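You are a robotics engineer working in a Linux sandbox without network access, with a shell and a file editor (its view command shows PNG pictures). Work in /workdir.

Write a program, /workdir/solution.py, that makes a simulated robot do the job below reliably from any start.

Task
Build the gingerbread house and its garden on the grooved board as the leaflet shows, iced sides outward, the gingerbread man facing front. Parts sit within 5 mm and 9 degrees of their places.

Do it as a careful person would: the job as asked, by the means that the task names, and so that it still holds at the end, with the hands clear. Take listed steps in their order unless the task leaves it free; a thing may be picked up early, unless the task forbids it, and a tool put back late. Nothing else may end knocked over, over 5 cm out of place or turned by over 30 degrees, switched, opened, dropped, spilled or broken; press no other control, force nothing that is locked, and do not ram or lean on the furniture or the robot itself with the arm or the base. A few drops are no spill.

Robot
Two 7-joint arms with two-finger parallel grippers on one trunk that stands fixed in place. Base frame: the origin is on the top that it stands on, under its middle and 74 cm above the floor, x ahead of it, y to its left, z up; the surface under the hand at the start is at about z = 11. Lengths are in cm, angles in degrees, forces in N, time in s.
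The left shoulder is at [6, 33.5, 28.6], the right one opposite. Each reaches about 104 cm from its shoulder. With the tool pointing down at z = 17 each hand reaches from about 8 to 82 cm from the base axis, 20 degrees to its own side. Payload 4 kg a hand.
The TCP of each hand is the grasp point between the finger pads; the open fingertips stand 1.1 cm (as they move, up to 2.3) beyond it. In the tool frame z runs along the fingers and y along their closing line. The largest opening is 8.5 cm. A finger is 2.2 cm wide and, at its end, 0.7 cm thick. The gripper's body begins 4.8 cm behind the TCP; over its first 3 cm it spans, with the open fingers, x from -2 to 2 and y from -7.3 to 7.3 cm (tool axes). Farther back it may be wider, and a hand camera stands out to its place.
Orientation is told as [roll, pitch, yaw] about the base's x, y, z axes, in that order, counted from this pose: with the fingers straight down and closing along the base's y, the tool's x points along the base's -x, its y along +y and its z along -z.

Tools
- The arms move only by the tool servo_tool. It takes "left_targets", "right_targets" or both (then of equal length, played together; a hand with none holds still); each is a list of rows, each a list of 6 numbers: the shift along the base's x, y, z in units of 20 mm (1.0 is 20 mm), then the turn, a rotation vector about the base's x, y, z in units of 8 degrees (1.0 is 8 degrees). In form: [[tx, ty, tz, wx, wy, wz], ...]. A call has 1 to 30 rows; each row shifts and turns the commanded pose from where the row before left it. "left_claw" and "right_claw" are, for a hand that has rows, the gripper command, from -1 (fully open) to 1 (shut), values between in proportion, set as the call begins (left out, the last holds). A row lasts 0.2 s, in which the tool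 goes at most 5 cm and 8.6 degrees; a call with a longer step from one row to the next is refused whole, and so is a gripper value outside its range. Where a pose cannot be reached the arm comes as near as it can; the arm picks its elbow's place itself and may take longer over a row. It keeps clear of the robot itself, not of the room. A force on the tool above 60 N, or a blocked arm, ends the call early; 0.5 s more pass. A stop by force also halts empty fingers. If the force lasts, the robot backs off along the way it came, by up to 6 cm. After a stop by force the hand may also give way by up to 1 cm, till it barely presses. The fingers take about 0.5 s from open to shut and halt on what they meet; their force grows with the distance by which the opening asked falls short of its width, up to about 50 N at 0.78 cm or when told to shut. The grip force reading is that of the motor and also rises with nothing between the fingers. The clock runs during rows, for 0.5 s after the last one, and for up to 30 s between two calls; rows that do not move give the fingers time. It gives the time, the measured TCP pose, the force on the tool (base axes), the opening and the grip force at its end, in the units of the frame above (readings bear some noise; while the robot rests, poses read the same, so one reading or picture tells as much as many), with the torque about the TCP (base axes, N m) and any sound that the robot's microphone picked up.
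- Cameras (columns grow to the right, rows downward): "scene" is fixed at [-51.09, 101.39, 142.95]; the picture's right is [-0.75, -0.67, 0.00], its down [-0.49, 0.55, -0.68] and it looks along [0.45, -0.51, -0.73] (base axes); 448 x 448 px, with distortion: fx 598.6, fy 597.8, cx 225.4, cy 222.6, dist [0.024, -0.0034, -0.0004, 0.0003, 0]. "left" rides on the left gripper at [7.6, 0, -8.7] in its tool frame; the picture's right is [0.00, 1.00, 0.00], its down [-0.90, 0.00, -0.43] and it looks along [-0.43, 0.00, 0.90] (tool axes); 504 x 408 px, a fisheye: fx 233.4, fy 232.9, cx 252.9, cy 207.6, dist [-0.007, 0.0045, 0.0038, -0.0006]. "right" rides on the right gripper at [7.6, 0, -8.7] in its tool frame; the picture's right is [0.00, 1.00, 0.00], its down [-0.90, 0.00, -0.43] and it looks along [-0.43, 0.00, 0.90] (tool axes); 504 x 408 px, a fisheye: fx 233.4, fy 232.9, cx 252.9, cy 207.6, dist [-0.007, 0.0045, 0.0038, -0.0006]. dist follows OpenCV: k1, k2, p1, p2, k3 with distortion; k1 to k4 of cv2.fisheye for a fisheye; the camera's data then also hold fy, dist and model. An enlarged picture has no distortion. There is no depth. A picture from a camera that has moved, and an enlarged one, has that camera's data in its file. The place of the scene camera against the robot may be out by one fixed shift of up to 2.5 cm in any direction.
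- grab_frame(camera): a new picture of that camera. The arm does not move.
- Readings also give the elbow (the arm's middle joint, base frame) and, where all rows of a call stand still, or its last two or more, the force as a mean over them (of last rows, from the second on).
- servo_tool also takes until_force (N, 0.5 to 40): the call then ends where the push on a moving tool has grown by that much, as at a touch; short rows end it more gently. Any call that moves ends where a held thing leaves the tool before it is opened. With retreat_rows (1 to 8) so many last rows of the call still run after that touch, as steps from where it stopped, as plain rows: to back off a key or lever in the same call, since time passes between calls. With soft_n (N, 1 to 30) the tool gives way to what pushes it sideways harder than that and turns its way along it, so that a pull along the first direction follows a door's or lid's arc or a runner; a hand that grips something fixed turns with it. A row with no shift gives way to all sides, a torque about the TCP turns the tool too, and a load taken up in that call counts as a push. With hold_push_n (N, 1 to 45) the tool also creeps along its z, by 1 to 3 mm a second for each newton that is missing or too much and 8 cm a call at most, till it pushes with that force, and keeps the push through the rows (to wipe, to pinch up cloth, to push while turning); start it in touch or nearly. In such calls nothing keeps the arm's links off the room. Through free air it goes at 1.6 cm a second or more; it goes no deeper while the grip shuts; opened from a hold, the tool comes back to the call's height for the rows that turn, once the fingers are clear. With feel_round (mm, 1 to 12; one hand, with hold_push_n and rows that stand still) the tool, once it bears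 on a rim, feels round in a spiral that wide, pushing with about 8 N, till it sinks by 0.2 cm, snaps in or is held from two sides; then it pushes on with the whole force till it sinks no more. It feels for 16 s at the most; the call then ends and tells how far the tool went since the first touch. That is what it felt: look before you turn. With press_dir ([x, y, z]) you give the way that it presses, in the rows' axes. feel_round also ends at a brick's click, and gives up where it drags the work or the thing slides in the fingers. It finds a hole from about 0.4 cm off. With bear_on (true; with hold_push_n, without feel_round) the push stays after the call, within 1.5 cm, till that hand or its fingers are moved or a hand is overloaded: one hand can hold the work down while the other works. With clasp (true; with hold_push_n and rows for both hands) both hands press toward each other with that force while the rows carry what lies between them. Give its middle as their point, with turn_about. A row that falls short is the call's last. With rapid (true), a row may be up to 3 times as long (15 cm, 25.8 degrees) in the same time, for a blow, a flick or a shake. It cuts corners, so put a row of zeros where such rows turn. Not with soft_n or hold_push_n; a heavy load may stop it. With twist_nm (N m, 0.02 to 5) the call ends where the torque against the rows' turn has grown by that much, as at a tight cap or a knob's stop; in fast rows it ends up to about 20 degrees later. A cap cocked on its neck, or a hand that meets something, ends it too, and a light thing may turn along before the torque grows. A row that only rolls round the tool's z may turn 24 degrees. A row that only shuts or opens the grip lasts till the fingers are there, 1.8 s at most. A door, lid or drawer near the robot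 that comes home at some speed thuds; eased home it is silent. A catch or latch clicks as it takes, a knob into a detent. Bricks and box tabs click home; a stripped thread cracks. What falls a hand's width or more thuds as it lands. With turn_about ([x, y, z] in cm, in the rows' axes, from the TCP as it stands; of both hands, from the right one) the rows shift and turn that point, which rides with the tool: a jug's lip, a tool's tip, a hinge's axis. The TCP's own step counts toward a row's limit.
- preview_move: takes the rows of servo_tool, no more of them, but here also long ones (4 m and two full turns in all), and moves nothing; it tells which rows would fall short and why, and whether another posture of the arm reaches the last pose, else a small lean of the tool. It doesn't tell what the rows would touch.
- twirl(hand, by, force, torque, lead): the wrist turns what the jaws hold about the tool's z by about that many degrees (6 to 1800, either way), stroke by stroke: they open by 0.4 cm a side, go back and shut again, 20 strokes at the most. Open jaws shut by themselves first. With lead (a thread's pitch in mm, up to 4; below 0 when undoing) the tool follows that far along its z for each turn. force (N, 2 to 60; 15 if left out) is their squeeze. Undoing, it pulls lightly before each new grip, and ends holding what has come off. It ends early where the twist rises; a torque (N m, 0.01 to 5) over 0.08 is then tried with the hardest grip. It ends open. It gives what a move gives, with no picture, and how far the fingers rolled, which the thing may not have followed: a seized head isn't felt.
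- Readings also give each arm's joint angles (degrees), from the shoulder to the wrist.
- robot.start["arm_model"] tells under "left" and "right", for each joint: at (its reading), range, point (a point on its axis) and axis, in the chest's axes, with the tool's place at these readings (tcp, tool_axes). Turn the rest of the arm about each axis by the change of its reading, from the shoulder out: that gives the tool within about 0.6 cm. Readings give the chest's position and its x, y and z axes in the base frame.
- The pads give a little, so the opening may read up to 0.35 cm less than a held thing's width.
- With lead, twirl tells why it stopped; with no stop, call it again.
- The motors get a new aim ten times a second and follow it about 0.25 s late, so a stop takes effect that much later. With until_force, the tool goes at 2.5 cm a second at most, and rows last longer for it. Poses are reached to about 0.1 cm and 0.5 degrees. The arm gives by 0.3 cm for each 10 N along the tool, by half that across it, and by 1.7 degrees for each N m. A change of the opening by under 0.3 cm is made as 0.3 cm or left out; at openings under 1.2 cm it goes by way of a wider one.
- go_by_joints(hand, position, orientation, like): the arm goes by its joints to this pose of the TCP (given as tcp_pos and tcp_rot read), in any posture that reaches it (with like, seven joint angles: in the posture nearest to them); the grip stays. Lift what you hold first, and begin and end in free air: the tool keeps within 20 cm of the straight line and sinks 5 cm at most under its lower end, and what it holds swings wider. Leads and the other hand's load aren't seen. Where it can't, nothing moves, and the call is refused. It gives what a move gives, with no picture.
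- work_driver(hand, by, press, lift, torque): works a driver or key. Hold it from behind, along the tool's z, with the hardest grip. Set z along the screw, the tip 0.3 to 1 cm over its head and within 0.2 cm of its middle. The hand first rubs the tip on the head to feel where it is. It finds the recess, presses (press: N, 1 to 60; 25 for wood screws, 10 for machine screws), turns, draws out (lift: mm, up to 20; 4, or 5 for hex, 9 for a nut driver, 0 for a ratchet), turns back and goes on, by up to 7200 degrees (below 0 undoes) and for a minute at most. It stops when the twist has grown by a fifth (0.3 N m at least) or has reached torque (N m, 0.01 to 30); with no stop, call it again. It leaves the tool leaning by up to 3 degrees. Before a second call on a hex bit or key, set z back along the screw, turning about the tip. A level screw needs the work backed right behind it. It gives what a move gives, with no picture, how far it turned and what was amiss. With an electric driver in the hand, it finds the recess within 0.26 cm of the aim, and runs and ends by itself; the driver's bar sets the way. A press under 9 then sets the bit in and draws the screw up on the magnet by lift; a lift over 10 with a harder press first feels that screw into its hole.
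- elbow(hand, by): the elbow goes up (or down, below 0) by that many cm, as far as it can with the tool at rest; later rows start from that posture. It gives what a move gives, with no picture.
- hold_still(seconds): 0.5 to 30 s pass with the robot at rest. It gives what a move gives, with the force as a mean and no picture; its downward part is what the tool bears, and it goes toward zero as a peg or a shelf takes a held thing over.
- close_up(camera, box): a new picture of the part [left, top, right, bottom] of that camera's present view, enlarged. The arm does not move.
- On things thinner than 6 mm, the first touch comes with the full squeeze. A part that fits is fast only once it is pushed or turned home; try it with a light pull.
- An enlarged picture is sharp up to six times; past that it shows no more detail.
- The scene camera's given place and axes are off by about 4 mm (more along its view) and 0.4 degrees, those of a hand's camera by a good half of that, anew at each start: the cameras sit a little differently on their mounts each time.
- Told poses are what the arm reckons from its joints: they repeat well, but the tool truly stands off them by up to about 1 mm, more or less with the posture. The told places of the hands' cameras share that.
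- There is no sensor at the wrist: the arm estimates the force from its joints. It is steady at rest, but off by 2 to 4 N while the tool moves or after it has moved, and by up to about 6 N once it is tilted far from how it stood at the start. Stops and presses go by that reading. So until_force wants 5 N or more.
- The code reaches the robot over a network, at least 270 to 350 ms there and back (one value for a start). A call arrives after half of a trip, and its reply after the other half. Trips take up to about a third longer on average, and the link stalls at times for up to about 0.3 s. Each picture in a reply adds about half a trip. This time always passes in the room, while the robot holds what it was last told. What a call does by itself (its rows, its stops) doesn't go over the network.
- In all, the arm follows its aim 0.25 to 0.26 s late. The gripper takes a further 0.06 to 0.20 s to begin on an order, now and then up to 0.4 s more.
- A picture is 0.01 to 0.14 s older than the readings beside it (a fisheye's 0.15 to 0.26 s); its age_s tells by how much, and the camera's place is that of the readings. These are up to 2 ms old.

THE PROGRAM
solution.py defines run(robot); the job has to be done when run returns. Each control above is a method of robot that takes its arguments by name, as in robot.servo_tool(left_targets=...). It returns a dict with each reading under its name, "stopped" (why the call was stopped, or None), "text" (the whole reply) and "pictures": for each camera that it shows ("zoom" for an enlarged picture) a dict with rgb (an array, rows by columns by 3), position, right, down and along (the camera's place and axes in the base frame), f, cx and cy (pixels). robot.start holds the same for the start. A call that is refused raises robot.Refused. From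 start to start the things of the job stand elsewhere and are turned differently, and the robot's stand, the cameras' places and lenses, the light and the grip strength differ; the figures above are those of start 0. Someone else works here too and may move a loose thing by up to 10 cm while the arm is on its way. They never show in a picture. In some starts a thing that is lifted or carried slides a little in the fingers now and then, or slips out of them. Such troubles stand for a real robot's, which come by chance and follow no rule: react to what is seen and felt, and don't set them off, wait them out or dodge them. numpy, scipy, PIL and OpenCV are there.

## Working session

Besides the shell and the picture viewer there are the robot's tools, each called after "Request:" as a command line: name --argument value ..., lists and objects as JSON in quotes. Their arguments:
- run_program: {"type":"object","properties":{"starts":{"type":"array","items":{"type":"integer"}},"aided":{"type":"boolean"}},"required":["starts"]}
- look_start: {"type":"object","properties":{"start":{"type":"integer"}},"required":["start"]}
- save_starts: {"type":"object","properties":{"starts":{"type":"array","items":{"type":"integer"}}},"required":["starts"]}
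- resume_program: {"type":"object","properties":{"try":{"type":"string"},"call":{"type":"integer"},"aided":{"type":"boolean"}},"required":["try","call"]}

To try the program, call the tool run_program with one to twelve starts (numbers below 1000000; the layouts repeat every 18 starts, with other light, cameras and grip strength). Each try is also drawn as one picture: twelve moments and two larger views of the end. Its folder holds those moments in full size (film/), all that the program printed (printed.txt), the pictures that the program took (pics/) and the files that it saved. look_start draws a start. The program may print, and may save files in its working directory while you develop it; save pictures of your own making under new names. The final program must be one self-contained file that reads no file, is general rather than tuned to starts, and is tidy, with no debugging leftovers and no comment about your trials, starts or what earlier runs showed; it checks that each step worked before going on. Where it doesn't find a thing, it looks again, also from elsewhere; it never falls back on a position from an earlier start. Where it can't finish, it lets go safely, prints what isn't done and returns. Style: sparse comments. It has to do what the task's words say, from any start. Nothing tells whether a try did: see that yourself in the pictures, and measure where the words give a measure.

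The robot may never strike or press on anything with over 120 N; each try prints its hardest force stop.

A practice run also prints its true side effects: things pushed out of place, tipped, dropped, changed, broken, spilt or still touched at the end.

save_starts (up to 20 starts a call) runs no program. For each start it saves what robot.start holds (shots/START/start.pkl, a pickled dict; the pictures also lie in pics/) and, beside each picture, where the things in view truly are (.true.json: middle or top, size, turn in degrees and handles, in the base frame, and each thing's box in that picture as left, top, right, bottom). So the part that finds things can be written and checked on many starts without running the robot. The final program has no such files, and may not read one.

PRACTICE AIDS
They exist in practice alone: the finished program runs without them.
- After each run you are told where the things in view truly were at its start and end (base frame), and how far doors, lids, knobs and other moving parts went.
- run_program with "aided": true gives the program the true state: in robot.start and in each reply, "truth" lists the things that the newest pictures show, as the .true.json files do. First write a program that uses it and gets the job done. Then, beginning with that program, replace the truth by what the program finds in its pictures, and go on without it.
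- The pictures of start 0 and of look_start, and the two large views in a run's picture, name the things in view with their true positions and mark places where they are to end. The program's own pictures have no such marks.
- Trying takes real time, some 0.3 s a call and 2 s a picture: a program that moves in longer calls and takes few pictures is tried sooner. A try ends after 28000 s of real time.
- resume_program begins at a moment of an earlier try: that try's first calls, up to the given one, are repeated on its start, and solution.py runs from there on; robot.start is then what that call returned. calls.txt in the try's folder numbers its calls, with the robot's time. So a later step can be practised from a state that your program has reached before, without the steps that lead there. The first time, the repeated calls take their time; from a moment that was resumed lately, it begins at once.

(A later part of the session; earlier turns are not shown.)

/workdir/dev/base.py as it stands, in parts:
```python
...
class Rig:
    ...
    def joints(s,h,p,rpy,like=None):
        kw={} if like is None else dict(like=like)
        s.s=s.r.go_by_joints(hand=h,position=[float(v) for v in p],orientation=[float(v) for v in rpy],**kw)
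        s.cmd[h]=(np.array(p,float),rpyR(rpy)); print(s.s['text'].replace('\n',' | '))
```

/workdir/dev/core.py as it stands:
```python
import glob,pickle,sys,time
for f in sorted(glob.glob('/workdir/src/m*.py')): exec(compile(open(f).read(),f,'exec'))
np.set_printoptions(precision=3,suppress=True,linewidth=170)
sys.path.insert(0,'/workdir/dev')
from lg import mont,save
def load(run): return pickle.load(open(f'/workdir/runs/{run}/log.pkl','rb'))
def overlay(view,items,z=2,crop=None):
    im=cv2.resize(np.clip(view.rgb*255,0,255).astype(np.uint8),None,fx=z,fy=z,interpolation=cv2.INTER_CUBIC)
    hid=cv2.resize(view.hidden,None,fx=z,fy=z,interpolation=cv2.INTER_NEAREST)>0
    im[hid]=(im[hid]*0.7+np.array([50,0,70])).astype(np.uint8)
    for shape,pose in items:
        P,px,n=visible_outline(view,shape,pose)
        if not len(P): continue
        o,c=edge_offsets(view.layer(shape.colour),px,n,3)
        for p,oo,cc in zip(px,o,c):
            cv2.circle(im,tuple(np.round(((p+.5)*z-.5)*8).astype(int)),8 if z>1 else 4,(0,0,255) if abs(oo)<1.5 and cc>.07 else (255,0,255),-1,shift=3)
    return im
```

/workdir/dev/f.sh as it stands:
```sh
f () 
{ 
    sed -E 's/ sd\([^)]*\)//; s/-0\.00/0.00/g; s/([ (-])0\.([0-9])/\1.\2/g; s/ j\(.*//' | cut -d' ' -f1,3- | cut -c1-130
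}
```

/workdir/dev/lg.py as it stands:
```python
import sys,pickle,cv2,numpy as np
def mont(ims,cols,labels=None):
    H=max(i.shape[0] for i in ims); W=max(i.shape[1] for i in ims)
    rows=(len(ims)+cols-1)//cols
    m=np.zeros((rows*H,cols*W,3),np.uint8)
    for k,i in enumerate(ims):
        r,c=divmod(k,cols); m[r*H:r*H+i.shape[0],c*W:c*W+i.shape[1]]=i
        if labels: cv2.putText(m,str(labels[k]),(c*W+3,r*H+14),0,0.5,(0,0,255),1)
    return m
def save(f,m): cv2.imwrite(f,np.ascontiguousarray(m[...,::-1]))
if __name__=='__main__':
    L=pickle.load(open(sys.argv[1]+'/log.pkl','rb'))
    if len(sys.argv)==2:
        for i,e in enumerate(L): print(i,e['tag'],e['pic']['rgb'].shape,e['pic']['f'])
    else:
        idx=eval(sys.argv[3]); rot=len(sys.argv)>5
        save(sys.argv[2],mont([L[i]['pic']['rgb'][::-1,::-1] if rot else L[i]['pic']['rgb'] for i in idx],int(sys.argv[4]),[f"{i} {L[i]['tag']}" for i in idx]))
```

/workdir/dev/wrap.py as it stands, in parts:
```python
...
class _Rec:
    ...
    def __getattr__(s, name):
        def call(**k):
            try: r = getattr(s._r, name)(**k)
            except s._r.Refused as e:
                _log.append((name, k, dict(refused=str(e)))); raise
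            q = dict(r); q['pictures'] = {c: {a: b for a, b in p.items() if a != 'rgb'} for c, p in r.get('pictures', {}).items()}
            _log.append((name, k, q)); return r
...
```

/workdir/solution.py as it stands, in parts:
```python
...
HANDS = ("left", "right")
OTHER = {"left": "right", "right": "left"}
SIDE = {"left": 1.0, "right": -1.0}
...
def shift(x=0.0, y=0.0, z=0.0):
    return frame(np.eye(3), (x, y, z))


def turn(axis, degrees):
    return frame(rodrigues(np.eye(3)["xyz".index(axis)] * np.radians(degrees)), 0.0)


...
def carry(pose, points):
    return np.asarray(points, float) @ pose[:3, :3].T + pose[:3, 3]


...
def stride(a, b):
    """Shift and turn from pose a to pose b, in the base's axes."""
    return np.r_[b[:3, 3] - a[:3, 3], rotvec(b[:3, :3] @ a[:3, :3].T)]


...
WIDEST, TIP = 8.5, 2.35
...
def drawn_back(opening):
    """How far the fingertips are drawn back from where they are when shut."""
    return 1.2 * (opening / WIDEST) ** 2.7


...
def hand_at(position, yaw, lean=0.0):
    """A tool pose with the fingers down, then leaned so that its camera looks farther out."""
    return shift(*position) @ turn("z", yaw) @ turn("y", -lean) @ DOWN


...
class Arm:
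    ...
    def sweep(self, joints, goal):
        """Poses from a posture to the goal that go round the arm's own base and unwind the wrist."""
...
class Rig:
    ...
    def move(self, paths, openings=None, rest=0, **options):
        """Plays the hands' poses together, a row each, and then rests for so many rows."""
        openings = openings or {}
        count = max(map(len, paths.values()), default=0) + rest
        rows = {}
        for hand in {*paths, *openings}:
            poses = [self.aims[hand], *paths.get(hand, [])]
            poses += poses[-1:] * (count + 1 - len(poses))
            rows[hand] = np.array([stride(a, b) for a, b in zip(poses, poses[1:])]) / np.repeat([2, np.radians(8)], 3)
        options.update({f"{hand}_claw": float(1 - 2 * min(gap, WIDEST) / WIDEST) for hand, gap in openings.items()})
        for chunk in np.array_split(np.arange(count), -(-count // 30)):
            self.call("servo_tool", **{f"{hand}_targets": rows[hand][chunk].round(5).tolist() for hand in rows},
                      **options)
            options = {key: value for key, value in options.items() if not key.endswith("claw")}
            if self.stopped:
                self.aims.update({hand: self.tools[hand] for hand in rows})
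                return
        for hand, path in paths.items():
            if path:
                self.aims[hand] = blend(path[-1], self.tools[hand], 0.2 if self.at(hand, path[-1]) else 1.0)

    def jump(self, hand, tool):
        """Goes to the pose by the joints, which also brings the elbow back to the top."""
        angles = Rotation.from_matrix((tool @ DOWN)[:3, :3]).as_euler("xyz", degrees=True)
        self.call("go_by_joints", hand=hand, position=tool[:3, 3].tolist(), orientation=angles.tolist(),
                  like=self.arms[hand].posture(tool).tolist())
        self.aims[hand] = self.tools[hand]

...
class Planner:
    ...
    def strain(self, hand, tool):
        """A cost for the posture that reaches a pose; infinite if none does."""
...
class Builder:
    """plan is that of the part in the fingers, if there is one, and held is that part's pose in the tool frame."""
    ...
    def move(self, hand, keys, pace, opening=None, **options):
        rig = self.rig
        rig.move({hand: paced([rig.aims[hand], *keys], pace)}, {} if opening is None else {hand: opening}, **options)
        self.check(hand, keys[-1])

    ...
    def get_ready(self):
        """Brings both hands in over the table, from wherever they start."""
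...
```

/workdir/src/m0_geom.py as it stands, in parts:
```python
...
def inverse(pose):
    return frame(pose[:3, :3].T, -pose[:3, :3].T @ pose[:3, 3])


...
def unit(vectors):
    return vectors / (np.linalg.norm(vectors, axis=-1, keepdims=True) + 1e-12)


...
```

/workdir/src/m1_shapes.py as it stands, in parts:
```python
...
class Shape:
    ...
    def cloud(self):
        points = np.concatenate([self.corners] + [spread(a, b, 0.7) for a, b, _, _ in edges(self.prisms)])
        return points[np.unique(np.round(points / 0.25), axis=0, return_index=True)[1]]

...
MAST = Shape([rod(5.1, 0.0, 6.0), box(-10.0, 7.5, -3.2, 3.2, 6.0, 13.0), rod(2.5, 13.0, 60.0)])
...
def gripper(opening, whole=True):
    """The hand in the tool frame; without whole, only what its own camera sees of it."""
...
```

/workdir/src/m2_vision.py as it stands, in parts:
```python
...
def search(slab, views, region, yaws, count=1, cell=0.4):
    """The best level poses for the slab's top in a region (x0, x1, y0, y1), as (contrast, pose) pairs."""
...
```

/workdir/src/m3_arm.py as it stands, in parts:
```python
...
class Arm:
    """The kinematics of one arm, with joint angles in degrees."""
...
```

```bash
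cd /workdir; cat > dev/e2.py <<'E'

import pickle as _p2
def run(robot):
    b = Builder(_Rec(robot)); rig = b.rig; out = []
    b.get_ready()
    def rest(hand, bearing):
        side = SIDE[hand]; place = carry(shift(*rig.arms[hand].shoulder) @ turn("z", side * bearing), (30, 0.0, 14.0))
        rig.jump(hand, hand_at(place, side * bearing + 180))
    def test(name, hand, tool, way):
        arm = rig.arms[hand]; way = np.array(way, float); first = shift(*(-2.5 * way)) @ tool; top = first @ shift(z=-14)
        if b.planner.strain(hand, top) == np.inf: print(name, 'top unreachable'); return
        poses = [rig.aims[hand]] + arm.sweep(rig.joints[hand], top)[1::2] + [shift(*(s * way)) @ tool for s in np.arange(24) * 0.25 - 2.5]
        rows = np.array([stride(a, c) for a, c in zip(poses, poses[1:])]) / np.repeat([2, np.radians(8)], 3)
        try: r = robot.preview_move(**{hand + '_targets': rows.round(5).tolist()})
        except robot.Refused as e: print(name, 'refused', e); return
        out.append((name, hand, poses[1:], dict(rig.joints), {k: v for k, v in r.items() if k != 'pictures'}))
    def G(x, y, z, yaw, lean, width, beyond=1.35): return hand_at((x, y, z), yaw, lean) @ shift(z=beyond + drawn_back(width) - TIP)
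    for hand in HANDS:
        o = OTHER[hand]; s = SIDE[hand]
        for bearing in (15, 60):
            rest(o, bearing); rig.jump(hand, hand_at((42.0, s * 19.0, 38.0), 180))
            for gap in (2.0, 8.5):
                rig.move({}, {hand: gap}, rest=3)
                if bearing == 15:
                    for yaw, lean in ((180, 45), (0, -45), (180, 60), (0, -60)):
                        test(f'own front {gap} {yaw} {lean}', hand, G(13.4, s * 35.4, 3.3, yaw, lean, gap), (-1, 0, 0))
                        test(f'own inner {gap} {yaw} {lean}', hand, G(13.4, s * 29, 3.5, yaw - s * 90, lean, gap), (0, s, 0))
                        test(f'own outer {gap} {yaw} {lean}', hand, G(4.6, s * 41, 3.9, yaw + s * 60, lean, gap), (0, -s, 0))
                    for yaw, lean in itertools.product((90, 270, 180, 0), (0, 15)):
                        test(f'mast front {gap} {yaw} {lean}', hand, hand_at((11, 0, 6), yaw), (-1, 0, 0)) if lean == 0 else test(f'mast side {gap} {yaw}', hand, hand_at((3, s * 8, 6), yaw), (0, -s, 0))
                for yaw, lean in ((180, 15), (0, -15), (180, 30), (0, -30)):
                    test(f'other inner b{bearing} {gap} {yaw} {lean}', hand, G(13.4, -s * 25, 3.5, yaw + s * 90, lean, gap), (0, -s, 0))
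                    test(f'other front b{bearing} {gap} {yaw} {lean}', hand, G(18.4, -s * 34, 8.5, yaw + s * 90, lean * 2, gap), (-1, 0, 0))
    _p2.dump(out, open('preview.pkl', 'wb'))
    print(out[0][4]); print(out[1][4]['text'])
E
cat src/m*.py dev/wrap.py dev/e2.py > solution.py; python3 -m py_compile solution.py
```

```text
(no output)
```

Request:
run_program --starts '[14]' --aided true

```text
start 14: the program ran to its end; ended at 84 s after 113 calls; force stops 0; side effects: none; picture: runs/017_start14/film.png
truly, at the start (base frame, cm): grooved board middle [21.2, -4.8, 0.9], turned -88.0 degrees; doorway gable middle [28.5, 23.5, 6.7], turned -90.0 degrees; plain gable middle [28.5, -31.5, 6.7], turned -90.0 degrees; biscuit door middle [23.5, 16.7, 3.1], turned -90.0 degrees; gingerbread man middle [23.5, -25.3, 3.9], turned -90.0 degrees; window wall middle [23.5, 26.7, 4.1], turned -90.0 degrees; lower tree half middle [18.5, 18.9, 4.3], turned -90.0 degrees; upper tree half middle [18.5, 28.1, 4.4], turned -90.0 degrees; biscuit fence middle [13.5, 27.5, 2.5], turned -90.0 degrees; candy post middle [20.9, 12.7, 3.2], turned 96.0 degrees; window wall middle [23.5, -34.7, 4.1], turned -90.0 degrees; lower tree half middle [18.5, -26.9, 4.3], turned -90.0 degrees; upper tree half middle [18.5, -36.1, 4.4], turned -90.0 degrees; biscuit fence middle [13.5, -35.5, 2.5], turned -90.0 degrees; candy post middle [28.9, -42.1, 3.2], turned 132.0 degrees; roof panel middle [21.1, 45.4, 1.3], turned -112.0 degrees
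truly, at the end (base frame, cm): grooved board middle [21.2, -4.8, 0.9], turned -88.0 degrees; doorway gable middle [28.5, 23.5, 6.7], turned -90.0 degrees; plain gable middle [28.5, -31.5, 6.7], turned -90.0 degrees; biscuit door middle [23.5, 16.7, 3.1], turned -90.0 degrees; gingerbread man middle [23.5, -25.3, 3.9], turned -90.0 degrees; window wall middle [23.5, 26.7, 4.1], turned -90.0 degrees; lower tree half middle [18.5, 18.9, 4.3], turned -90.0 degrees; upper tree half middle [18.5, 28.1, 4.4], turned -90.0 degrees; biscuit fence middle [13.5, 27.5, 2.5], turned -90.0 degrees; candy post middle [20.9, 12.7, 3.2], turned 96.0 degrees; window wall middle [23.5, -34.7, 4.1], turned -90.0 degrees; lower tree half middle [18.5, -26.9, 4.3], turned -90.0 degrees; upper tree half middle [18.5, -36.1, 4.4], turned -90.0 degrees; biscuit fence middle [13.5, -35.5, 2.5], turned -90.0 degrees; candy post middle [28.9, -42.1, 3.2], turned 132.0 degrees; roof panel middle [21.1, 45.4, 1.3], turned -112.0 degrees
2, 23, 24, 25, 26, 27, 28, 29, 30 (row 19: the arm would meet the robot's body; short by 0.4 cm and 0.0 degrees; no clear posture reaches the last pose from here)", 'truth': [{'name': 'grooved board', 'centre': [21.2, -4.8, 0.9], 'size': [29.0, 25.0, 1.8], 'yaw': -88.0, 'tilt': 0, 'foot_top_z': [0.0, 1.8]}, {'name': 'doorway gable', 'centre': [28.5, 23.5, 6.7], 'size': [15.6, 0.7, 12.5], 'yaw': -90.0, 'tilt': 0, 'foot_top_z': [0.4, 12.9]}, {'name': 'plain gable', 'centre': [28.5, -31.5, 6.7], 'size': [15.6, 0.7, 12.5], 'yaw': -90.0, 'tilt': 0, 'foot_top_z': [0.4, 12.9]}, {'name': 'biscuit door', 'centre': [23.5, 16.7, 3.1], 'size': [2.8, 0.7, 5.3], 'yaw': -90.0, 'tilt': 0, 'foot_top_z': [0.4, 5.7]}, {'name': 'gingerbread man', 'centre': [23.5, -25.3, 3.9], 'size':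 [4.6, 0.7, 7.0], 'yaw': -90.0, 'tilt': 0, 'foot_top_z': [0.4, 7.4]}, {'name': 'window wall', 'centre': [23.5, 26.7, 4.1], 'size': [10.5, 0.7, 7.4], 'yaw': -90.0, 'tilt': 0, 'foot_top_z': [0.4, 7.8]}, {'name': 'lower tree half', 'centre': [18.5, 18.9, 4.3], 'size': [6.2, 0.7, 7.8], 'yaw': -90.0, 'tilt': 0, 'foot_top_z': [0.4, 8.2]}, {'name': 'upper tree half', 'centre': [18.5, 28.1, 4.4], 'size': [6.2, 0.7, 8.0], 'yaw': -90.0, 'tilt': 0, 'foot_top_z': [0.4, 8.4]}, {'name': 'biscuit fence', 'centre': [13.5, 27.5, 2.5], 'size': [7.2, 0.7, 4.2], 'yaw': -90.0, 'tilt': 0, 'foot_top_z': [0.4, 4.6]}, {'name': 'candy post', 'centre': [20.9, 12.7, 3.2], 'size': [1.7, 1.7, 6.3], 'yaw': 96.0, 'tilt': 0, 'foot_top_z': [0.0, 6.3]}, {'name': 'window wall', 'centre': [23.5, -34.7, 4.1], 'size': [10.5, 0.7, 7.4], 'yaw': -90.0, 'tilt': 0, 'foot_top_z': [0.4, 7.8]}, {'name': 'lower tree half', 'centre': [18.5, -26.9, 4.3], 'size': [6.2, 0.7, 7.8], 'yaw': -90.0, 'tilt': 0, 'foot_top_z': [0.4, 8.2]}, {'name': 'upper tree half', 'centre': [18.5, -36.1, 4.4], 'size': [6.2, 0.7, 8.0], 'yaw': -90.0, 'tilt': 0, 'foot_top_z': [0.4, 8.4]}, {'name': 'biscuit fence', 'centre': [13.5, -35.5, 2.5], 'size': [7.2, 0.7, 4.2], 'yaw': -90.0, 'tilt': 0, 'foot_top_z': [0.4, 4.6]}, {'name': 'candy post', 'centre': [28.9, -42.1, 3.2], 'size': [1.7, 1.7, 6.3], 'yaw': 132.0, 'tilt': 0, 'foot_top_z': [0.0, 6.3]}, {'name': 'roof panel', 'centre': [21.1, 45.4, 1.3], 'size': [8.7, 15.0, 2.6], 'yaw': -112.0, 'tilt': 0, 'foot_top_z': [0.0, 2.6]}]}
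left hand would fall short: row 21, 22, 23, 24, 25, 26, 27, 28, 29, 30 (row 21: the arm would meet the robot's body; short by 0.3 cm and 0.0 degrees; no clear posture reaches the last pose from here)
```

```bash
cd /workdir; head -c 600 runs/017_start14/printed.txt | head -8; cat > dev/y2.py <<'E'
from core import *
import re
out=pickle.load(open('runs/017_start14/preview.pkl','rb')); st=pickle.load(open('shots/14/start.pkl','rb')); arms={h:Arm(h,st) for h in HANDS}
for name,hand,poses,joints,r in out:
    t=r['text']; m=re.search(r'\(row (\d+): ([^;]*); short by ([\d.]+) cm and ([\d.]+)',t)
    if hand=='right' and not name.startswith('other'): continue
    gap=2.0 if ' 2.0 ' in name else 8.5
    if not m: print(hand[0],name,'free'); continue
    k=int(m.group(1))-1; sh=float(m.group(3)); tool=poses[k]
    if k>6: tool=shift(*(-sh*unit(poses[k][:3,3]-poses[k-1][:3,3])))@tool
    pts=carry(tool,gripper(gap).cloud); res=[]
    for h in HANDS:
        d=np.hypot(*(pts[:,:2]-arms[h].points[0,:2]).T); i=d.argmin()
        if d[i]<12: res.append(f'col r={d[i]:.1f} z={pts[i,2]:.0f} at{gripper(gap).cloud[i].round(1)}')
    g=min(MAST.gap(pts),gripper(gap).gap(carry(inverse(tool),MAST.cloud)))
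    print(hand[0],name,'|',k+1,m.group(2)[-22:],sh,tool[:3,3].round(1),*res,f'mast {g:.1f}' if g<2 else '')
E
python3 dev/y2.py | cut -c1-150
```

```text
own front 2.0 0 -45 top unreachable
own inner 2.0 0 -45 top unreachable
own outer 2.0 0 -45 top unreachable
own front 2.0 0 -60 top unreachable
own inner 2.0 0 -60 top unreachable
own outer 2.0 0 -60 top unreachable
other inner b15 2.0 180 30 top unreachable
other inner b15 2.0 0 -30 top unreachable
l own front 2.0 180 45 | 19  meet the robot's body 0.4 [14.  35.4  4. ] col r=5.6 z=3 at[-1.1  1.7  2.3] 
l own inner 2.0 180 45 | 21  meet the robot's body 0.3 [13.4 29.   4.2] col r=5.4 z=7 at[-1.8  4.7 -2.7] 
l own outer 2.0 180 45 | 19  meet the robot's body 0.4 [ 4.9 41.5  4.6] col r=5.6 z=4 at[-1.1  1.7  2.3] 
l own front 2.0 180 60 | 18  meet the robot's body 0.4 [14.4 35.4  3.8] col r=5.9 z=4 at[-1.1  1.7  2.3] 
l own inner 2.0 180 60 | 21  meet the robot's body 0.3 [13.4 28.9  4. ] col r=5.5 z=4 at[-0.8  2.4  1.7] 
l own outer 2.0 180 60 | 19  meet the robot's body 0.4 [ 5.  41.6  4.4] col r=5.6 z=4 at[-1.1  1.7  2.3] 
l mast front 2.0 90 0 free
l mast side 2.0 90 | 18  meet the robot's body 0.5 [3.  8.2 6. ] mast -2.2
l mast front 2.0 270 0 free
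l mast side 2.0 270 | 25  meet the robot's body 0.3 [3.  6.3 6. ] mast -0.9
l mast front 2.0 180 0 free
l mast side 2.0 180 | 21  meet the robot's body 0.3 [3.  7.3 6. ] mast -1.6
l mast front 2.0 0 0 | 23  meet the robot's body 0.4 [9.9 0.  6. ] mast -2.1
l mast side 2.0 0 | 21  meet the robot's body 0.4 [3.  7.4 6. ] mast -1.5
l other inner b15 2.0 180 15 free
l other front b15 2.0 180 15 | 21  meet the robot's body 0.5 [ 17.9 -33.5   9.3] col r=5.3 z=16 at[-1.8 -6.8 -7. ] 
l other inner b15 2.0 0 -15 | 22  meet the robot's body 0.4 [ 13.4 -25.6   4.4] col r=4.0 z=19 at[  8.2   4.6 -13.2] 
l other front b15 2.0 0 -15 | 21  meet the robot's body 0.4 [ 17.8 -33.5   9.3] col r=5.2 z=16 at[ 1.9  6.8 -7. ] 
l other front b15 2.0 180 30 | 29  meet the robot's body 0.5 [ 15.9 -33.2   9. ] col r=5.2 z=13 at[-1.9 -5.4 -4.3] 
l own front 8.5 180 45 | 21  meet the robot's body 0.5 [12.8 35.4  3.2] col r=5.5 z=3 at[-1.1  4.2  1.2] 
l own inner 8.5 180 45 | 9  meet the robot's body 0.4 [13.4 26.7  3.4] col r=5.3 z=3 at[-1.1  5.   1.2] 
l own outer 8.5 180 45 | 13  meet the robot's body 0.3 [ 4.5 42.2  3.8] col r=5.7 z=4 at[-1.1  5.   1.2] 
l own front 8.5 180 60 | 20  meet the robot's body 0.3 [12.8 35.4  3.2] col r=5.6 z=4 at[-1.1  4.2  1.2] 
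l own inner 8.5 180 60 | 9  meet the robot's body 0.4 [13.4 26.8  3.4] col r=5.3 z=4 at[-1.1  5.   1.2] 
l own outer 8.5 180 60 | 13  meet the robot's body 0.3 [ 4.5 42.1  3.8] col r=5.7 z=4 at[-1.1  5.   1.2] 
l mast front 8.5 90 0 | 23  meet the robot's body 0.5 [10.  0.  6.] mast -3.1
l mast side 8.5 90 | 18  meet the robot's body 0.4 [3.  8.1 6. ] mast -2.2
l mast front 8.5 270 0 | 22  meet the robot's body 0.3 [10.  0.  6.] mast -3.1
l mast side 8.5 270 | 26  meet the robot's body 0.4 [3.  6.1 6. ] mast -0.9
l mast front 8.5 180 0 free
l mast side 8.5 180 | 12  meet the robot's body 0.4 [3.  9.6 6. ] mast -1.5
l mast front 8.5 0 0 | 23  meet the robot's body 0.4 [9.9 0.  6. ] mast -2.1
l mast side 8.5 0 | 12  meet the robot's body 0.4 [3.  9.6 6. ] mast -1.5
l other inner b15 8.5 180 15 | 27  meet the robot's body 0.4 [ 13.4 -27.2   3.3] col r=5.1 z=8 at[-1.9 -7.6 -4. ] 
l other front b15 8.5 180 15 | 15  meet the robot's body 0.3 [ 19.2 -34.1   8.3] col r=5.2 z=12 at[-1.1 -8.  -3.9] 
l other inner b15 8.5 0 -15 | 21  meet the robot's body 0.4 [ 13.4 -25.7   3.3] col r=4.0 z=18 at[  8.2   4.6 -13.2] 
l other front b15 8.5 0 -15 | 15  meet the robot's body 0.3 [ 19.2 -34.1   8.3] col r=5.2 z=12 at[ 1.1  8.  -3.9] 
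l other front b15 8.5 180 30 | 17  meet the robot's body 0.5 [ 18.9 -34.2   8.4] col r=5.1 z=12 at[-1.9 -8.  -3.9] 
l other inner b60 2.0 180 15 free
l other front b60 2.0 180 15 | 21  meet the robot's body 0.5 [ 17.9 -33.5   9.3] col r=5.3 z=16 at[-1.8 -6.8 -7. ] 
l other inner b60 2.0 0 -15 | 22  meet the robot's body 0.5 [ 13.4 -25.5   4.4] col r=4.1 z=19 at[  8.2   4.6 -13.2] 
l other front b60 2.0 0 -15 | 21  meet the robot's body 0.4 [ 17.8 -33.5   9.3] col r=5.2 z=16 at[ 1.9  6.8 -7. ] 
l other front b60 2.0 180 30 | 29  meet the robot's body 0.5 [ 15.9 -33.2   9. ] col r=5.2 z=13 at[-1.9 -5.4 -4.3] 
l other inner b60 8.5 180 15 | 27  meet the robot's body 0.3 [ 13.4 -27.3   3.3] col r=5.0 z=8 at[-1.9 -7.6 -4. ] 
l other front b60 8.5 180 15 | 15  meet the robot's body 0.4 [ 19.3 -34.1   8.3] col r=5.3 z=12 at[-1.1 -8.  -3.9] 
l other inner b60 8.5 0 -15 | 21  meet the robot's body 0.5 [ 13.4 -25.6   3.3] col r=4.1 z=18 at[  8.2   4.6 -13.2] 
l other front b60 8.5 0 -15 | 15  meet the robot's body 0.3 [ 19.2 -34.1   8.3] col r=5.2 z=12 at[ 1.1  8.  -3.9] 
l other front b60 8.5 180 30 | 17  meet the robot's body 0.5 [ 18.9 -34.2   8.4] col r=5.1 z=12 at[-1.9 -8.  -3.9] 
r other inner b15 2.0 180 15 free
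r other front b15 2.0 180 15 | 21  meet the robot's body 0.5 [17.9 33.5  9.3] col r=5.4 z=16 at[-1.8  6.8 -7. ] 
r other inner b15 2.0 0 -15 | 22  meet the robot's body 0.5 [13.4 25.5  4.4] col r=4.1 z=19 at[  8.2  -4.6 -13.2] 
r other front b15 2.0 0 -15 | 21  meet the robot's body 0.4 [17.8 33.5  9.3] col r=5.3 z=16 at[ 1.8 -6.8 -7. ] 
r other front b15 2.0 180 30 | 29  meet the robot's body 0.5 [15.9 33.2  9. ] col r=5.2 z=13 at[-1.8  5.4 -4.3] 
r other inner b15 8.5 180 15 | 27  meet the robot's body 0.3 [13.4 27.3  3.3] col r=5.0 z=8 at[-1.8  7.6 -4. ] 
r other front b15 8.5 180 15 | 15  meet the robot's body 0.4 [19.3 34.1  8.3] col r=5.4 z=12 at[-1.1  8.  -3.9] 
r other inner b15 8.5 0 -15 | 21  meet the robot's body 0.5 [13.4 25.6  3.3] col r=4.1 z=18 at[  8.2  -4.6 -13.2] 
r other front b15 8.5 0 -15 | 15  meet the robot's body 0.4 [19.3 34.1  8.3] col r=5.4 z=12 at[ 1.1 -8.  -3.9] 
r other front b15 8.5 180 30 | 17  meet the robot's body 0.5 [18.9 34.2  8.4] col r=5.1 z=12 at[-1.8  8.  -3.9] 
r other inner b60 2.0 180 15 free
r other front b60 2.0 180 15 | 21  meet the robot's body 0.5 [17.9 33.5  9.3] col r=5.4 z=16 at[-1.8  6.8 -7. ] 
r other inner b60 2.0 0 -15 | 21  meet the robot's body 0.4 [13.4 25.3  4.4] col r=4.2 z=19 at[  8.2  -4.6 -13.2] 
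r other front b60 2.0 0 -15 | 21  meet the robot's body 0.5 [17.9 33.5  9.3] col r=5.4 z=16 at[ 1.8 -6.8 -7. ] 
r other front b60 2.0 180 30 | 29  meet the robot's body 0.5 [15.9 33.2  9. ] col r=5.2 z=13 at[-1.8  5.4 -4.3] 
r other inner b60 8.5 180 15 | 27  meet the robot's body 0.4 [13.4 27.2  3.3] col r=5.1 z=8 at[-1.8  7.6 -4. ] 
r other front b60 8.5 180 15 | 15  meet the robot's body 0.4 [19.3 34.1  8.3] col r=5.4 z=12 at[-1.1  8.  -3.9] 
r other inner b60 8.5 0 -15 | 20  meet the robot's body 0.3 [13.4 25.5  3.3] col r=4.1 z=18 at[  8.2  -4.6 -13.2] 
r other front b60 8.5 0 -15 | 15  meet the robot's body 0.3 [19.2 34.1  8.3] col r=5.3 z=12 at[ 1.1 -8.  -3.9] 
r other front b60 8.5 180 30 | 17  meet the robot's body 0.5 [18.9 34.2  8.4] col r=5.1 z=12 at[-1.8  8.  -3.9] 
```

```bash
cd /workdir; source dev/f.sh; for r in runs/014_*; do echo $r; grep -E "^[0-9]+ [0-9]+s (inspect|hover|released|trouble|plan)" $r/notes.txt | awk '/plan/{p=($0~/roof/)} p' | f | sed -E 's/roof pane//' | cut -c1-112 | head -9; done
```

```text
runs/014_start0
127 plan == roof right g(.0 .0 3.3) z(.00 .00 -1.00) at (63 -32) to (3.5 4.5)
139 inspect 209/275 (.13 .00 .04)(-.2 .7 -.2) g2.12/4.2
142 hover 201/256 (-.04 -.10 -.06)(.3 -.7 -.1) T (.00 .08 .17) y-0 t39 g2.12/4.6 L206
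148 released 223/224 (-.05 .06 -.01)(.1 -.2 .2) T (.08 -.03 .07) y-0 t40 g2.95/0.0
148 plan == roof left g(-.0 -.4 3.4) z(.00 .21 -.98) at (36 49) to (-3.5 4.5)
160 inspect 191/288 (-.05 -.09 -.07)(.5 3.9 .5) T (-.05 -.07 .27) y-180 t12 g2.09/3.8
163 hover 180/242 (.02 -.01 .08)(-.4 -3.1 -.0) T (-.06 -.04 .21) y179 t36 g2.09/4.7 L181
169 released 97/116 (.18 -.06 -.09)(-.1 .2 .2) T (-.03 -.07 .28) y180 t40 g3.04/0.2
runs/014_start1
145 plan == roof left g(-.0 -.4 3.4) z(.00 .21 -.98) at (15 65) to (-3.5 4.5)
162 inspect 172/282 (.32 -.03 -.06)(.4 2.7 1.0) T (.26 -.06 .28) y180 t12 g1.91/2.6
165 hover 214/261 (.15 -.08 .11)(-.6 -2.4 -.5) T (.23 -.03 .50) y179 t37 g1.91/2.9 L217
171 released 141/180 (.05 -.28 -.03)(-.2 -.6 -1.1) T (-.44 -.07 -.15) y-179 t40 g2.99/0.1
171 plan == roof right g(.5 -.8 3.4) z(-.23 .39 -.89) at (15 -22) to (3.5 4.5)
178 trouble stopped in row 1 (right hand): the held thing left the tool; the commanded pose is now the measured 
178 plan == roof right g(.5 -.8 3.4) z(-.23 .39 -.89) at (15 -22) to (3.5 4.5)
182 trouble it is gone
188 plan == roof right g(.5 -.8 3.4) z(-.23 .39 -.89) at (15 -22) to (3.5 4.5)
runs/014_start11
175 plan == roof left g(.1 -.4 3.4) z(-.05 .20 -.98) at (21 53) to (-3.5 4.5)
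187 inspect 177/290 (-.26 -.16 .10)(-.2 5.4 .3) T (-.27 -.01 .15) y1 t12 g1.99/2.5
190 hover 117/208 (.00 .02 -.07)(-.2 -.5 -.1) T (-.30 .00 .07) y-0 t34 g1.99/2.8 L153
196 released 173/196 (.50 -.17 -.01)(.1 -.6 -1.1) T (.09 -.21 .31) y-0 t40 g3.00/0.0
196 plan == roof right g(-.5 -.5 3.4) z(.24 .24 -.94) at (22 -45) to (3.5 4.5)
208 inspect 152/294 (.23 .20 -.11)(-.0 2.4 -2.3) g1.99/2.0
211 hover 121/248 (-.01 -.09 .04)(-.3 .1 -.3) g1.99/3.0 L150
217 released 65/96 (.02 -.14 -.16)(-.1 -1.3 -.4) g2.96/0.2
runs/014_start12
162 plan == roof left g(.2 .3 3.4) z(-.10 -.18 -.98) at (26 51) to (-3.5 4.5)
170 trouble stopped in row 2 (left hand): the held thing left the tool; the commanded pose is now the measured o
170 plan == roof left g(.2 .3 3.4) z(-.10 -.18 -.98) at (26 51) to (-3.5 4.5)
174 trouble it is gone
174 plan == roof right g(.7 .7 3.4) z(-.32 -.32 -.89) at (19 -27) to (3.5 4.5)
186 inspect 156/288 (-.17 .06 .25)(.2 3.1 -1.5) g1.99/2.8
189 hover 114/258 (-.07 -.14 -.02)(.1 -.0 .1) g1.99/2.9 L205
190 trouble it has shifted in the fingers
193 inspect 138/296 (-.13 .15 .21)(1.4 3.3 -.4) g1.99/2.9
runs/014_start16
127 plan == roof right g(.0 .4 3.4) z(.00 -.21 -.98) at (18 -56) to (3.5 4.5)
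144 inspect 182/294 (.37 .15 .01)(-.0 1.6 -.9) g1.96/2.6
147 hover 172/258 (.10 .02 .15)(.3 -2.1 .5) g1.96/2.9 L175
153 released 118/180 (-.06 .19 -.02)(.1 -.7 -.6) g3.04/0.2
153 plan == roof left g(-.0 -.9 3.4) z(.00 .45 -.89) at (22 36) to (-3.5 4.5)
160 trouble stopped in row 1 (left hand): the held thing left the tool; the commanded pose is now the measured o
160 plan == roof left g(-.0 -.9 3.4) z(.00 .45 -.89) at (22 36) to (-3.5 4.5)
164 trouble it is gone
173 plan == roof left g(-.0 -.9 3.4) z(.00 .45 -.89) at (22 37) to (-3.5 4.5)
runs/014_start17
215 plan == roof right g(-.0 -.0 3.3) z(.00 .00 -1.00) at (43 -40) to (3.5 4.5)
227 inspect 160/241 (-.13 .03 -.05)(-.0 -.9 -.2) g2.11/3.8
231 hover 202/249 (.28 .10 -.04)(-.0 .5 .3) g2.11/3.8 L202
237 released 198/206 (.07 -.01 .00)(-.2 -.2 .1) g2.96/0.1
237 plan == roof left g(.0 .0 3.3) z(.00 .00 -1.00) at (43 54) to (-3.5 4.5)
248 inspect 159/233 (.12 -.14 .05)(.0 -3.9 .0) T (-.08 .07 .24) y-0 t0 g2.11/3.9
251 hover 115/232 (-.04 .00 -.19)(.2 .7 .0) T (-.17 -.03 .27) y0 t36 g2.11/4.0 L156
257 released 106/108 (.07 -.07 -.15)(.2 -.9 .4) T (-.18 -.03 .18) y-0 t40 g3.00/0.1
runs/014_start2
129 plan == roof left g(-.0 -.4 3.4) z(.00 .21 -.98) at (18 59) to (-3.5 4.5)
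137 trouble stopped in row 1 (left hand): the held thing left the tool; the commanded pose is now the measured o
137 plan == roof left g(-.0 -.4 3.4) z(.00 .21 -.98) at (18 59) to (-3.5 4.5)
141 trouble it is gone
141 plan == roof right g(-.0 -.4 3.4) z(.00 .21 -.98) at (34 -37) to (3.5 4.5)
157 trouble nothing between the fingers
157 plan == roof right g(-.0 -.4 3.4) z(.00 .21 -.98) at (34 -37) to (3.5 4.5)
161 trouble it is gone
191 trouble it is nowhere to be seen
runs/014_start3
149 plan == roof left g(-.0 -.0 3.3) z(.00 .00 -1.00) at (34 59) to (-3.5 4.5)
162 inspect 170/272 (.28 .02 .11)(.6 2.2 1.0) T (.43 -.05 .20) y-1 t0 g2.00/3.8
165 hover 177/255 (.09 .12 .00)(-.6 -2.0 -.2) T (.29 .10 .33) y-1 t38 g2.00/3.1 L191
171 released 153/211 (-.22 .07 -.02)(.0 -.5 .7) T (-.44 .13 -.23) y-1 t40 g2.96/0.1
171 plan == roof right g(.5 -.8 3.4) z(-.23 .39 -.89) at (23 -38) to (3.5 4.5)
183 inspect 191/298 (-.06 -.22 -.17)(-.1 -2.4 1.2) g2.00/3.1
186 hover 99/244 (.01 -.04 -.01)(-.2 -.1 .2) g2.00/2.8 L138
187 trouble it has shifted in the fingers
190 inspect 196/297 (-.07 -.21 -.17)(.6 -2.2 1.5) g2.00/3.7
runs/014_start8
runs/014_start9
127 plan == roof left g(-.0 -.9 3.4) z(.00 .45 -.89) at (15 49) to (-3.5 4.5)
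143 inspect 148/305 (.35 -.33 -.11)(.2 4.3 -.2) T (.26 -.38 .28) y2 t27 g1.95/1.9
143 trouble no way to its place
143 trouble no clear way
143 trouble no clear way
143 trouble no clear way
143 trouble no clear way
143 trouble no clear way
143 trouble no clear way
```

```bash
cd /workdir; cat dev/g3.py dev/g4.py; ls /tmp/rec_014*; python3 dev/g4.py 014_start17 248 251
```

```text
from core import *
def recs(pat='014'):
    for f in sorted(glob.glob(f'/tmp/rec_{pat}*.pkl')):
        R=pickle.load(open(f,'rb'))
        for r in R:
            r['seen']=Fit(*r['seen']); r['grasp']=Grasp(*r['grasp'][:6]); r['shape']=SHAPES[r['kind']]; r['run']=f[9:-4]
        yield f[9:-4],R
def view_of(d):
    v=View.__new__(View); v.__dict__.update(d); v.rgb=np.float32(v.rgb)/255; v.layers={}; return v
def offset(R):
    # true minus target for seated parts, in base axes, weighted to the axes that a groove fixes
    A=np.eye(3)*.02; b=np.zeros(3)
    for r in R:
        if r['tag']=='released' and r['truth'] is not None and r['kind'] not in('roof','chimney','upper tree'):
            e=r['truth']-carry(r['target'],r['shape'].middle)
            if abs(e[2])>.25: continue
            Rm=r['target'][:3,:3]; W=Rm@np.diag([.1 if 'wall' in r['kind'] or 'gable' in r['kind'] else 1,1 if 'gable' not in r['kind'] else .4,1])@Rm.T; A+=W; b+=W@e
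    return np.linalg.solve(A,b)
if __name__=='__main__':
    for run,R in recs(sys.argv[1] if len(sys.argv)>1 else '014'):
        o=offset(R); out=[]; last=None
        for r in R:
            if r['tag']=='hover' and r['truth'] is not None and r['kind'] not in('roof','chimney') and (last is None or not np.allclose(last,r['target'])):
                last=r['target']; e=r['target'][:3,:3].T@(r['truth']-carry(r['seen'].pose,r['shape'].middle)-o)*100
                out.append(f"{r['kind'][:2]}{r['hand'][0].upper()}({e[0]:.0f},{e[1]:.0f},{e[2]:.0f})")
        print(run[4:],o.round(2),' '.join(out))
from g3 import *
# g4.py run calls...
R=next(recs(sys.argv[1]))[1]; ims=[]; names=[]
for r in R:
    if str(r['call']) in sys.argv[2:]:
        for i,d in enumerate(r['views']):
            v=view_of(d); items=[(r['shape'],r['seen'].pose)]+([(BOARD,r['board'])] if i==0 else [])
            im=overlay(v,items,2)
            if i==0: im=im[0:800,104:904]
            ims.append(cv2.resize(im,(500,500),interpolation=cv2.INTER_AREA)); names.append(f"{r['call']} {r['tag']}")
save('dev/a.png',mont(ims,4,names))
/tmp/rec_014_start0.pkl
/tmp/rec_014_start1.pkl
/tmp/rec_014_start11.pkl
/tmp/rec_014_start12.pkl
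/tmp/rec_014_start16.pkl
/tmp/rec_014_start17.pkl
/tmp/rec_014_start2.pkl
/tmp/rec_014_start3.pkl
/tmp/rec_014_start8.pkl
/tmp/rec_014_start9.pkl
```

View /workdir/dev/a.png

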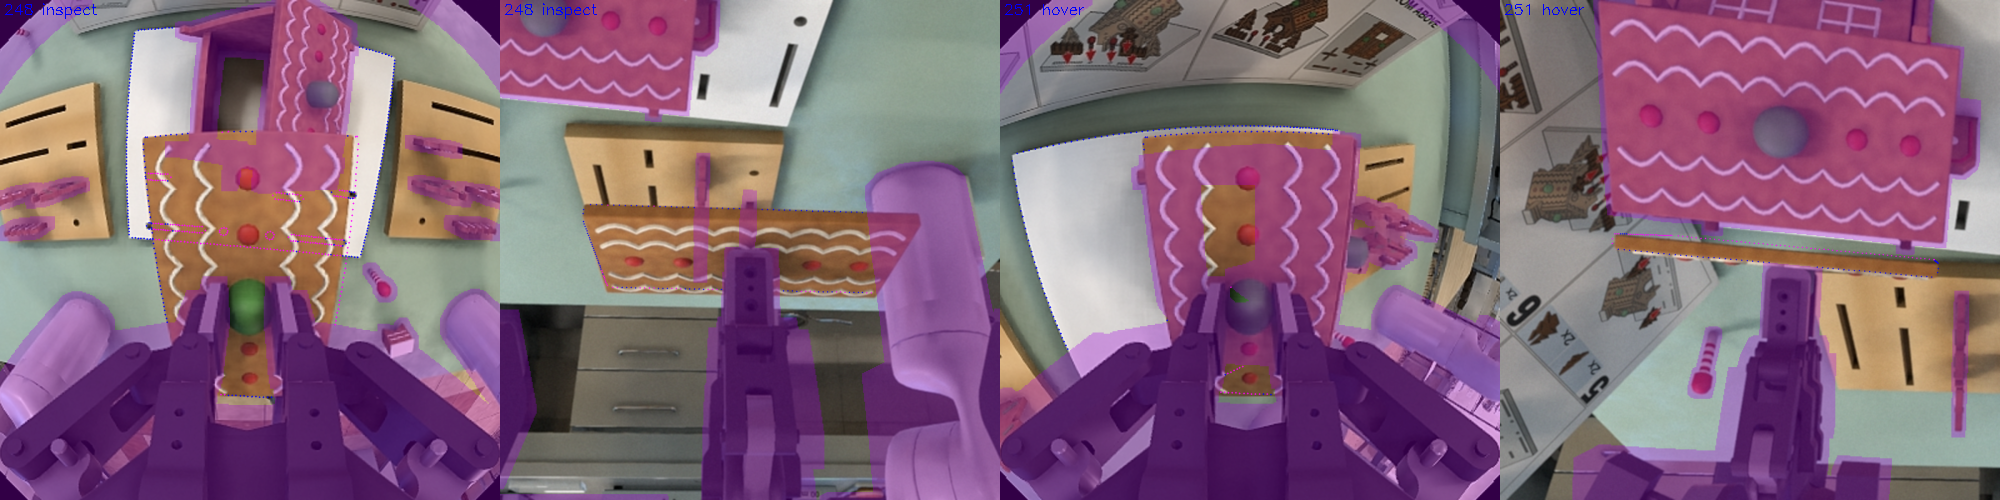

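```bash
cd /workdir; cat dev/g2.py dev/g5.py
```

```text
from replay import *
from multiprocessing import Pool
def job(run):
    rec=[]; 
    def truth(shape,pose):
        for n,k,r in core._log[::-1]:
            if r.get('truth'):
                c=carry(pose,shape.middle); t=min(r['truth'],key=lambda t:np.linalg.norm(c-t['centre']))
                return np.array(t['centre']) if np.linalg.norm(c-t['centre'])<2 else None
    def hook(tag,*a):
        if tag in('inspect','hover','probe','released'):
            p,views,seen,ref=a[:4]; b=core._B[0]
            for v in views: v.layers={}; 
            rec.append(dict(tag=tag,call=len(core._log),kind=p.part.kind,hand=p.hand,target=p.target,grasp=p.grasp,seen=seen,ref=ref,truth=truth(p.part.shape,seen.pose),board=b.scene.board,
               views=[dict(v.__dict__,rgb=np.uint8(v.rgb*255+.5),own=None) for v in views],extra=a[4:] if tag=='probe' else None,tool=b.errors[p.hand][1]@b.errors[p.hand][0]))
    play(run,hook); 
    for r in rec: r['seen']=tuple(r['seen']); r['grasp']=tuple(r['grasp'])
    pickle.dump(rec,open(f'/tmp/rec_{run}.pkl','wb')); return run,len(rec)
if __name__=='__main__':
    runs=[os.path.basename(d) for d in sorted(glob.glob(f'/workdir/runs/{sys.argv[1]}_*'))]
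    with Pool(2) as p: print(p.map(job,runs,1))
from g3 import *
from collections import defaultdict
D=defaultdict(list)
for run,R in recs(sys.argv[1] if len(sys.argv)>1 else '014'):
    o=offset(R); n=Counter()
    for r in R:
        if r['tag']=='hover' and r['truth'] is not None:
            key=tuple(r['target'][:3,3].round(0)); n[key]+=1
            if n[key]>2: continue
            f=lambda pose:r['target'][:3,:3].T@(r['truth']-carry(pose,r['shape'].middle)-o)*100
            D[r['kind']+r['hand'][0].upper()*(r['kind']in('wall',))].append(np.r_[f(r['ref']),f(r['seen'].pose)])
for k,v in D.items():
    v=np.array(v); print(f'{k:14s} n{len(v):2d} station mean',v[:,:3].mean(0).round(),'sd',v[:,:3].std(0).round(),'| hover mean',v[:,3:].mean(0).round(),'sd',v[:,3:].std(0).round(),'| half sd',((v[:,:3]+v[:,3:])/2).std(0).round())
```

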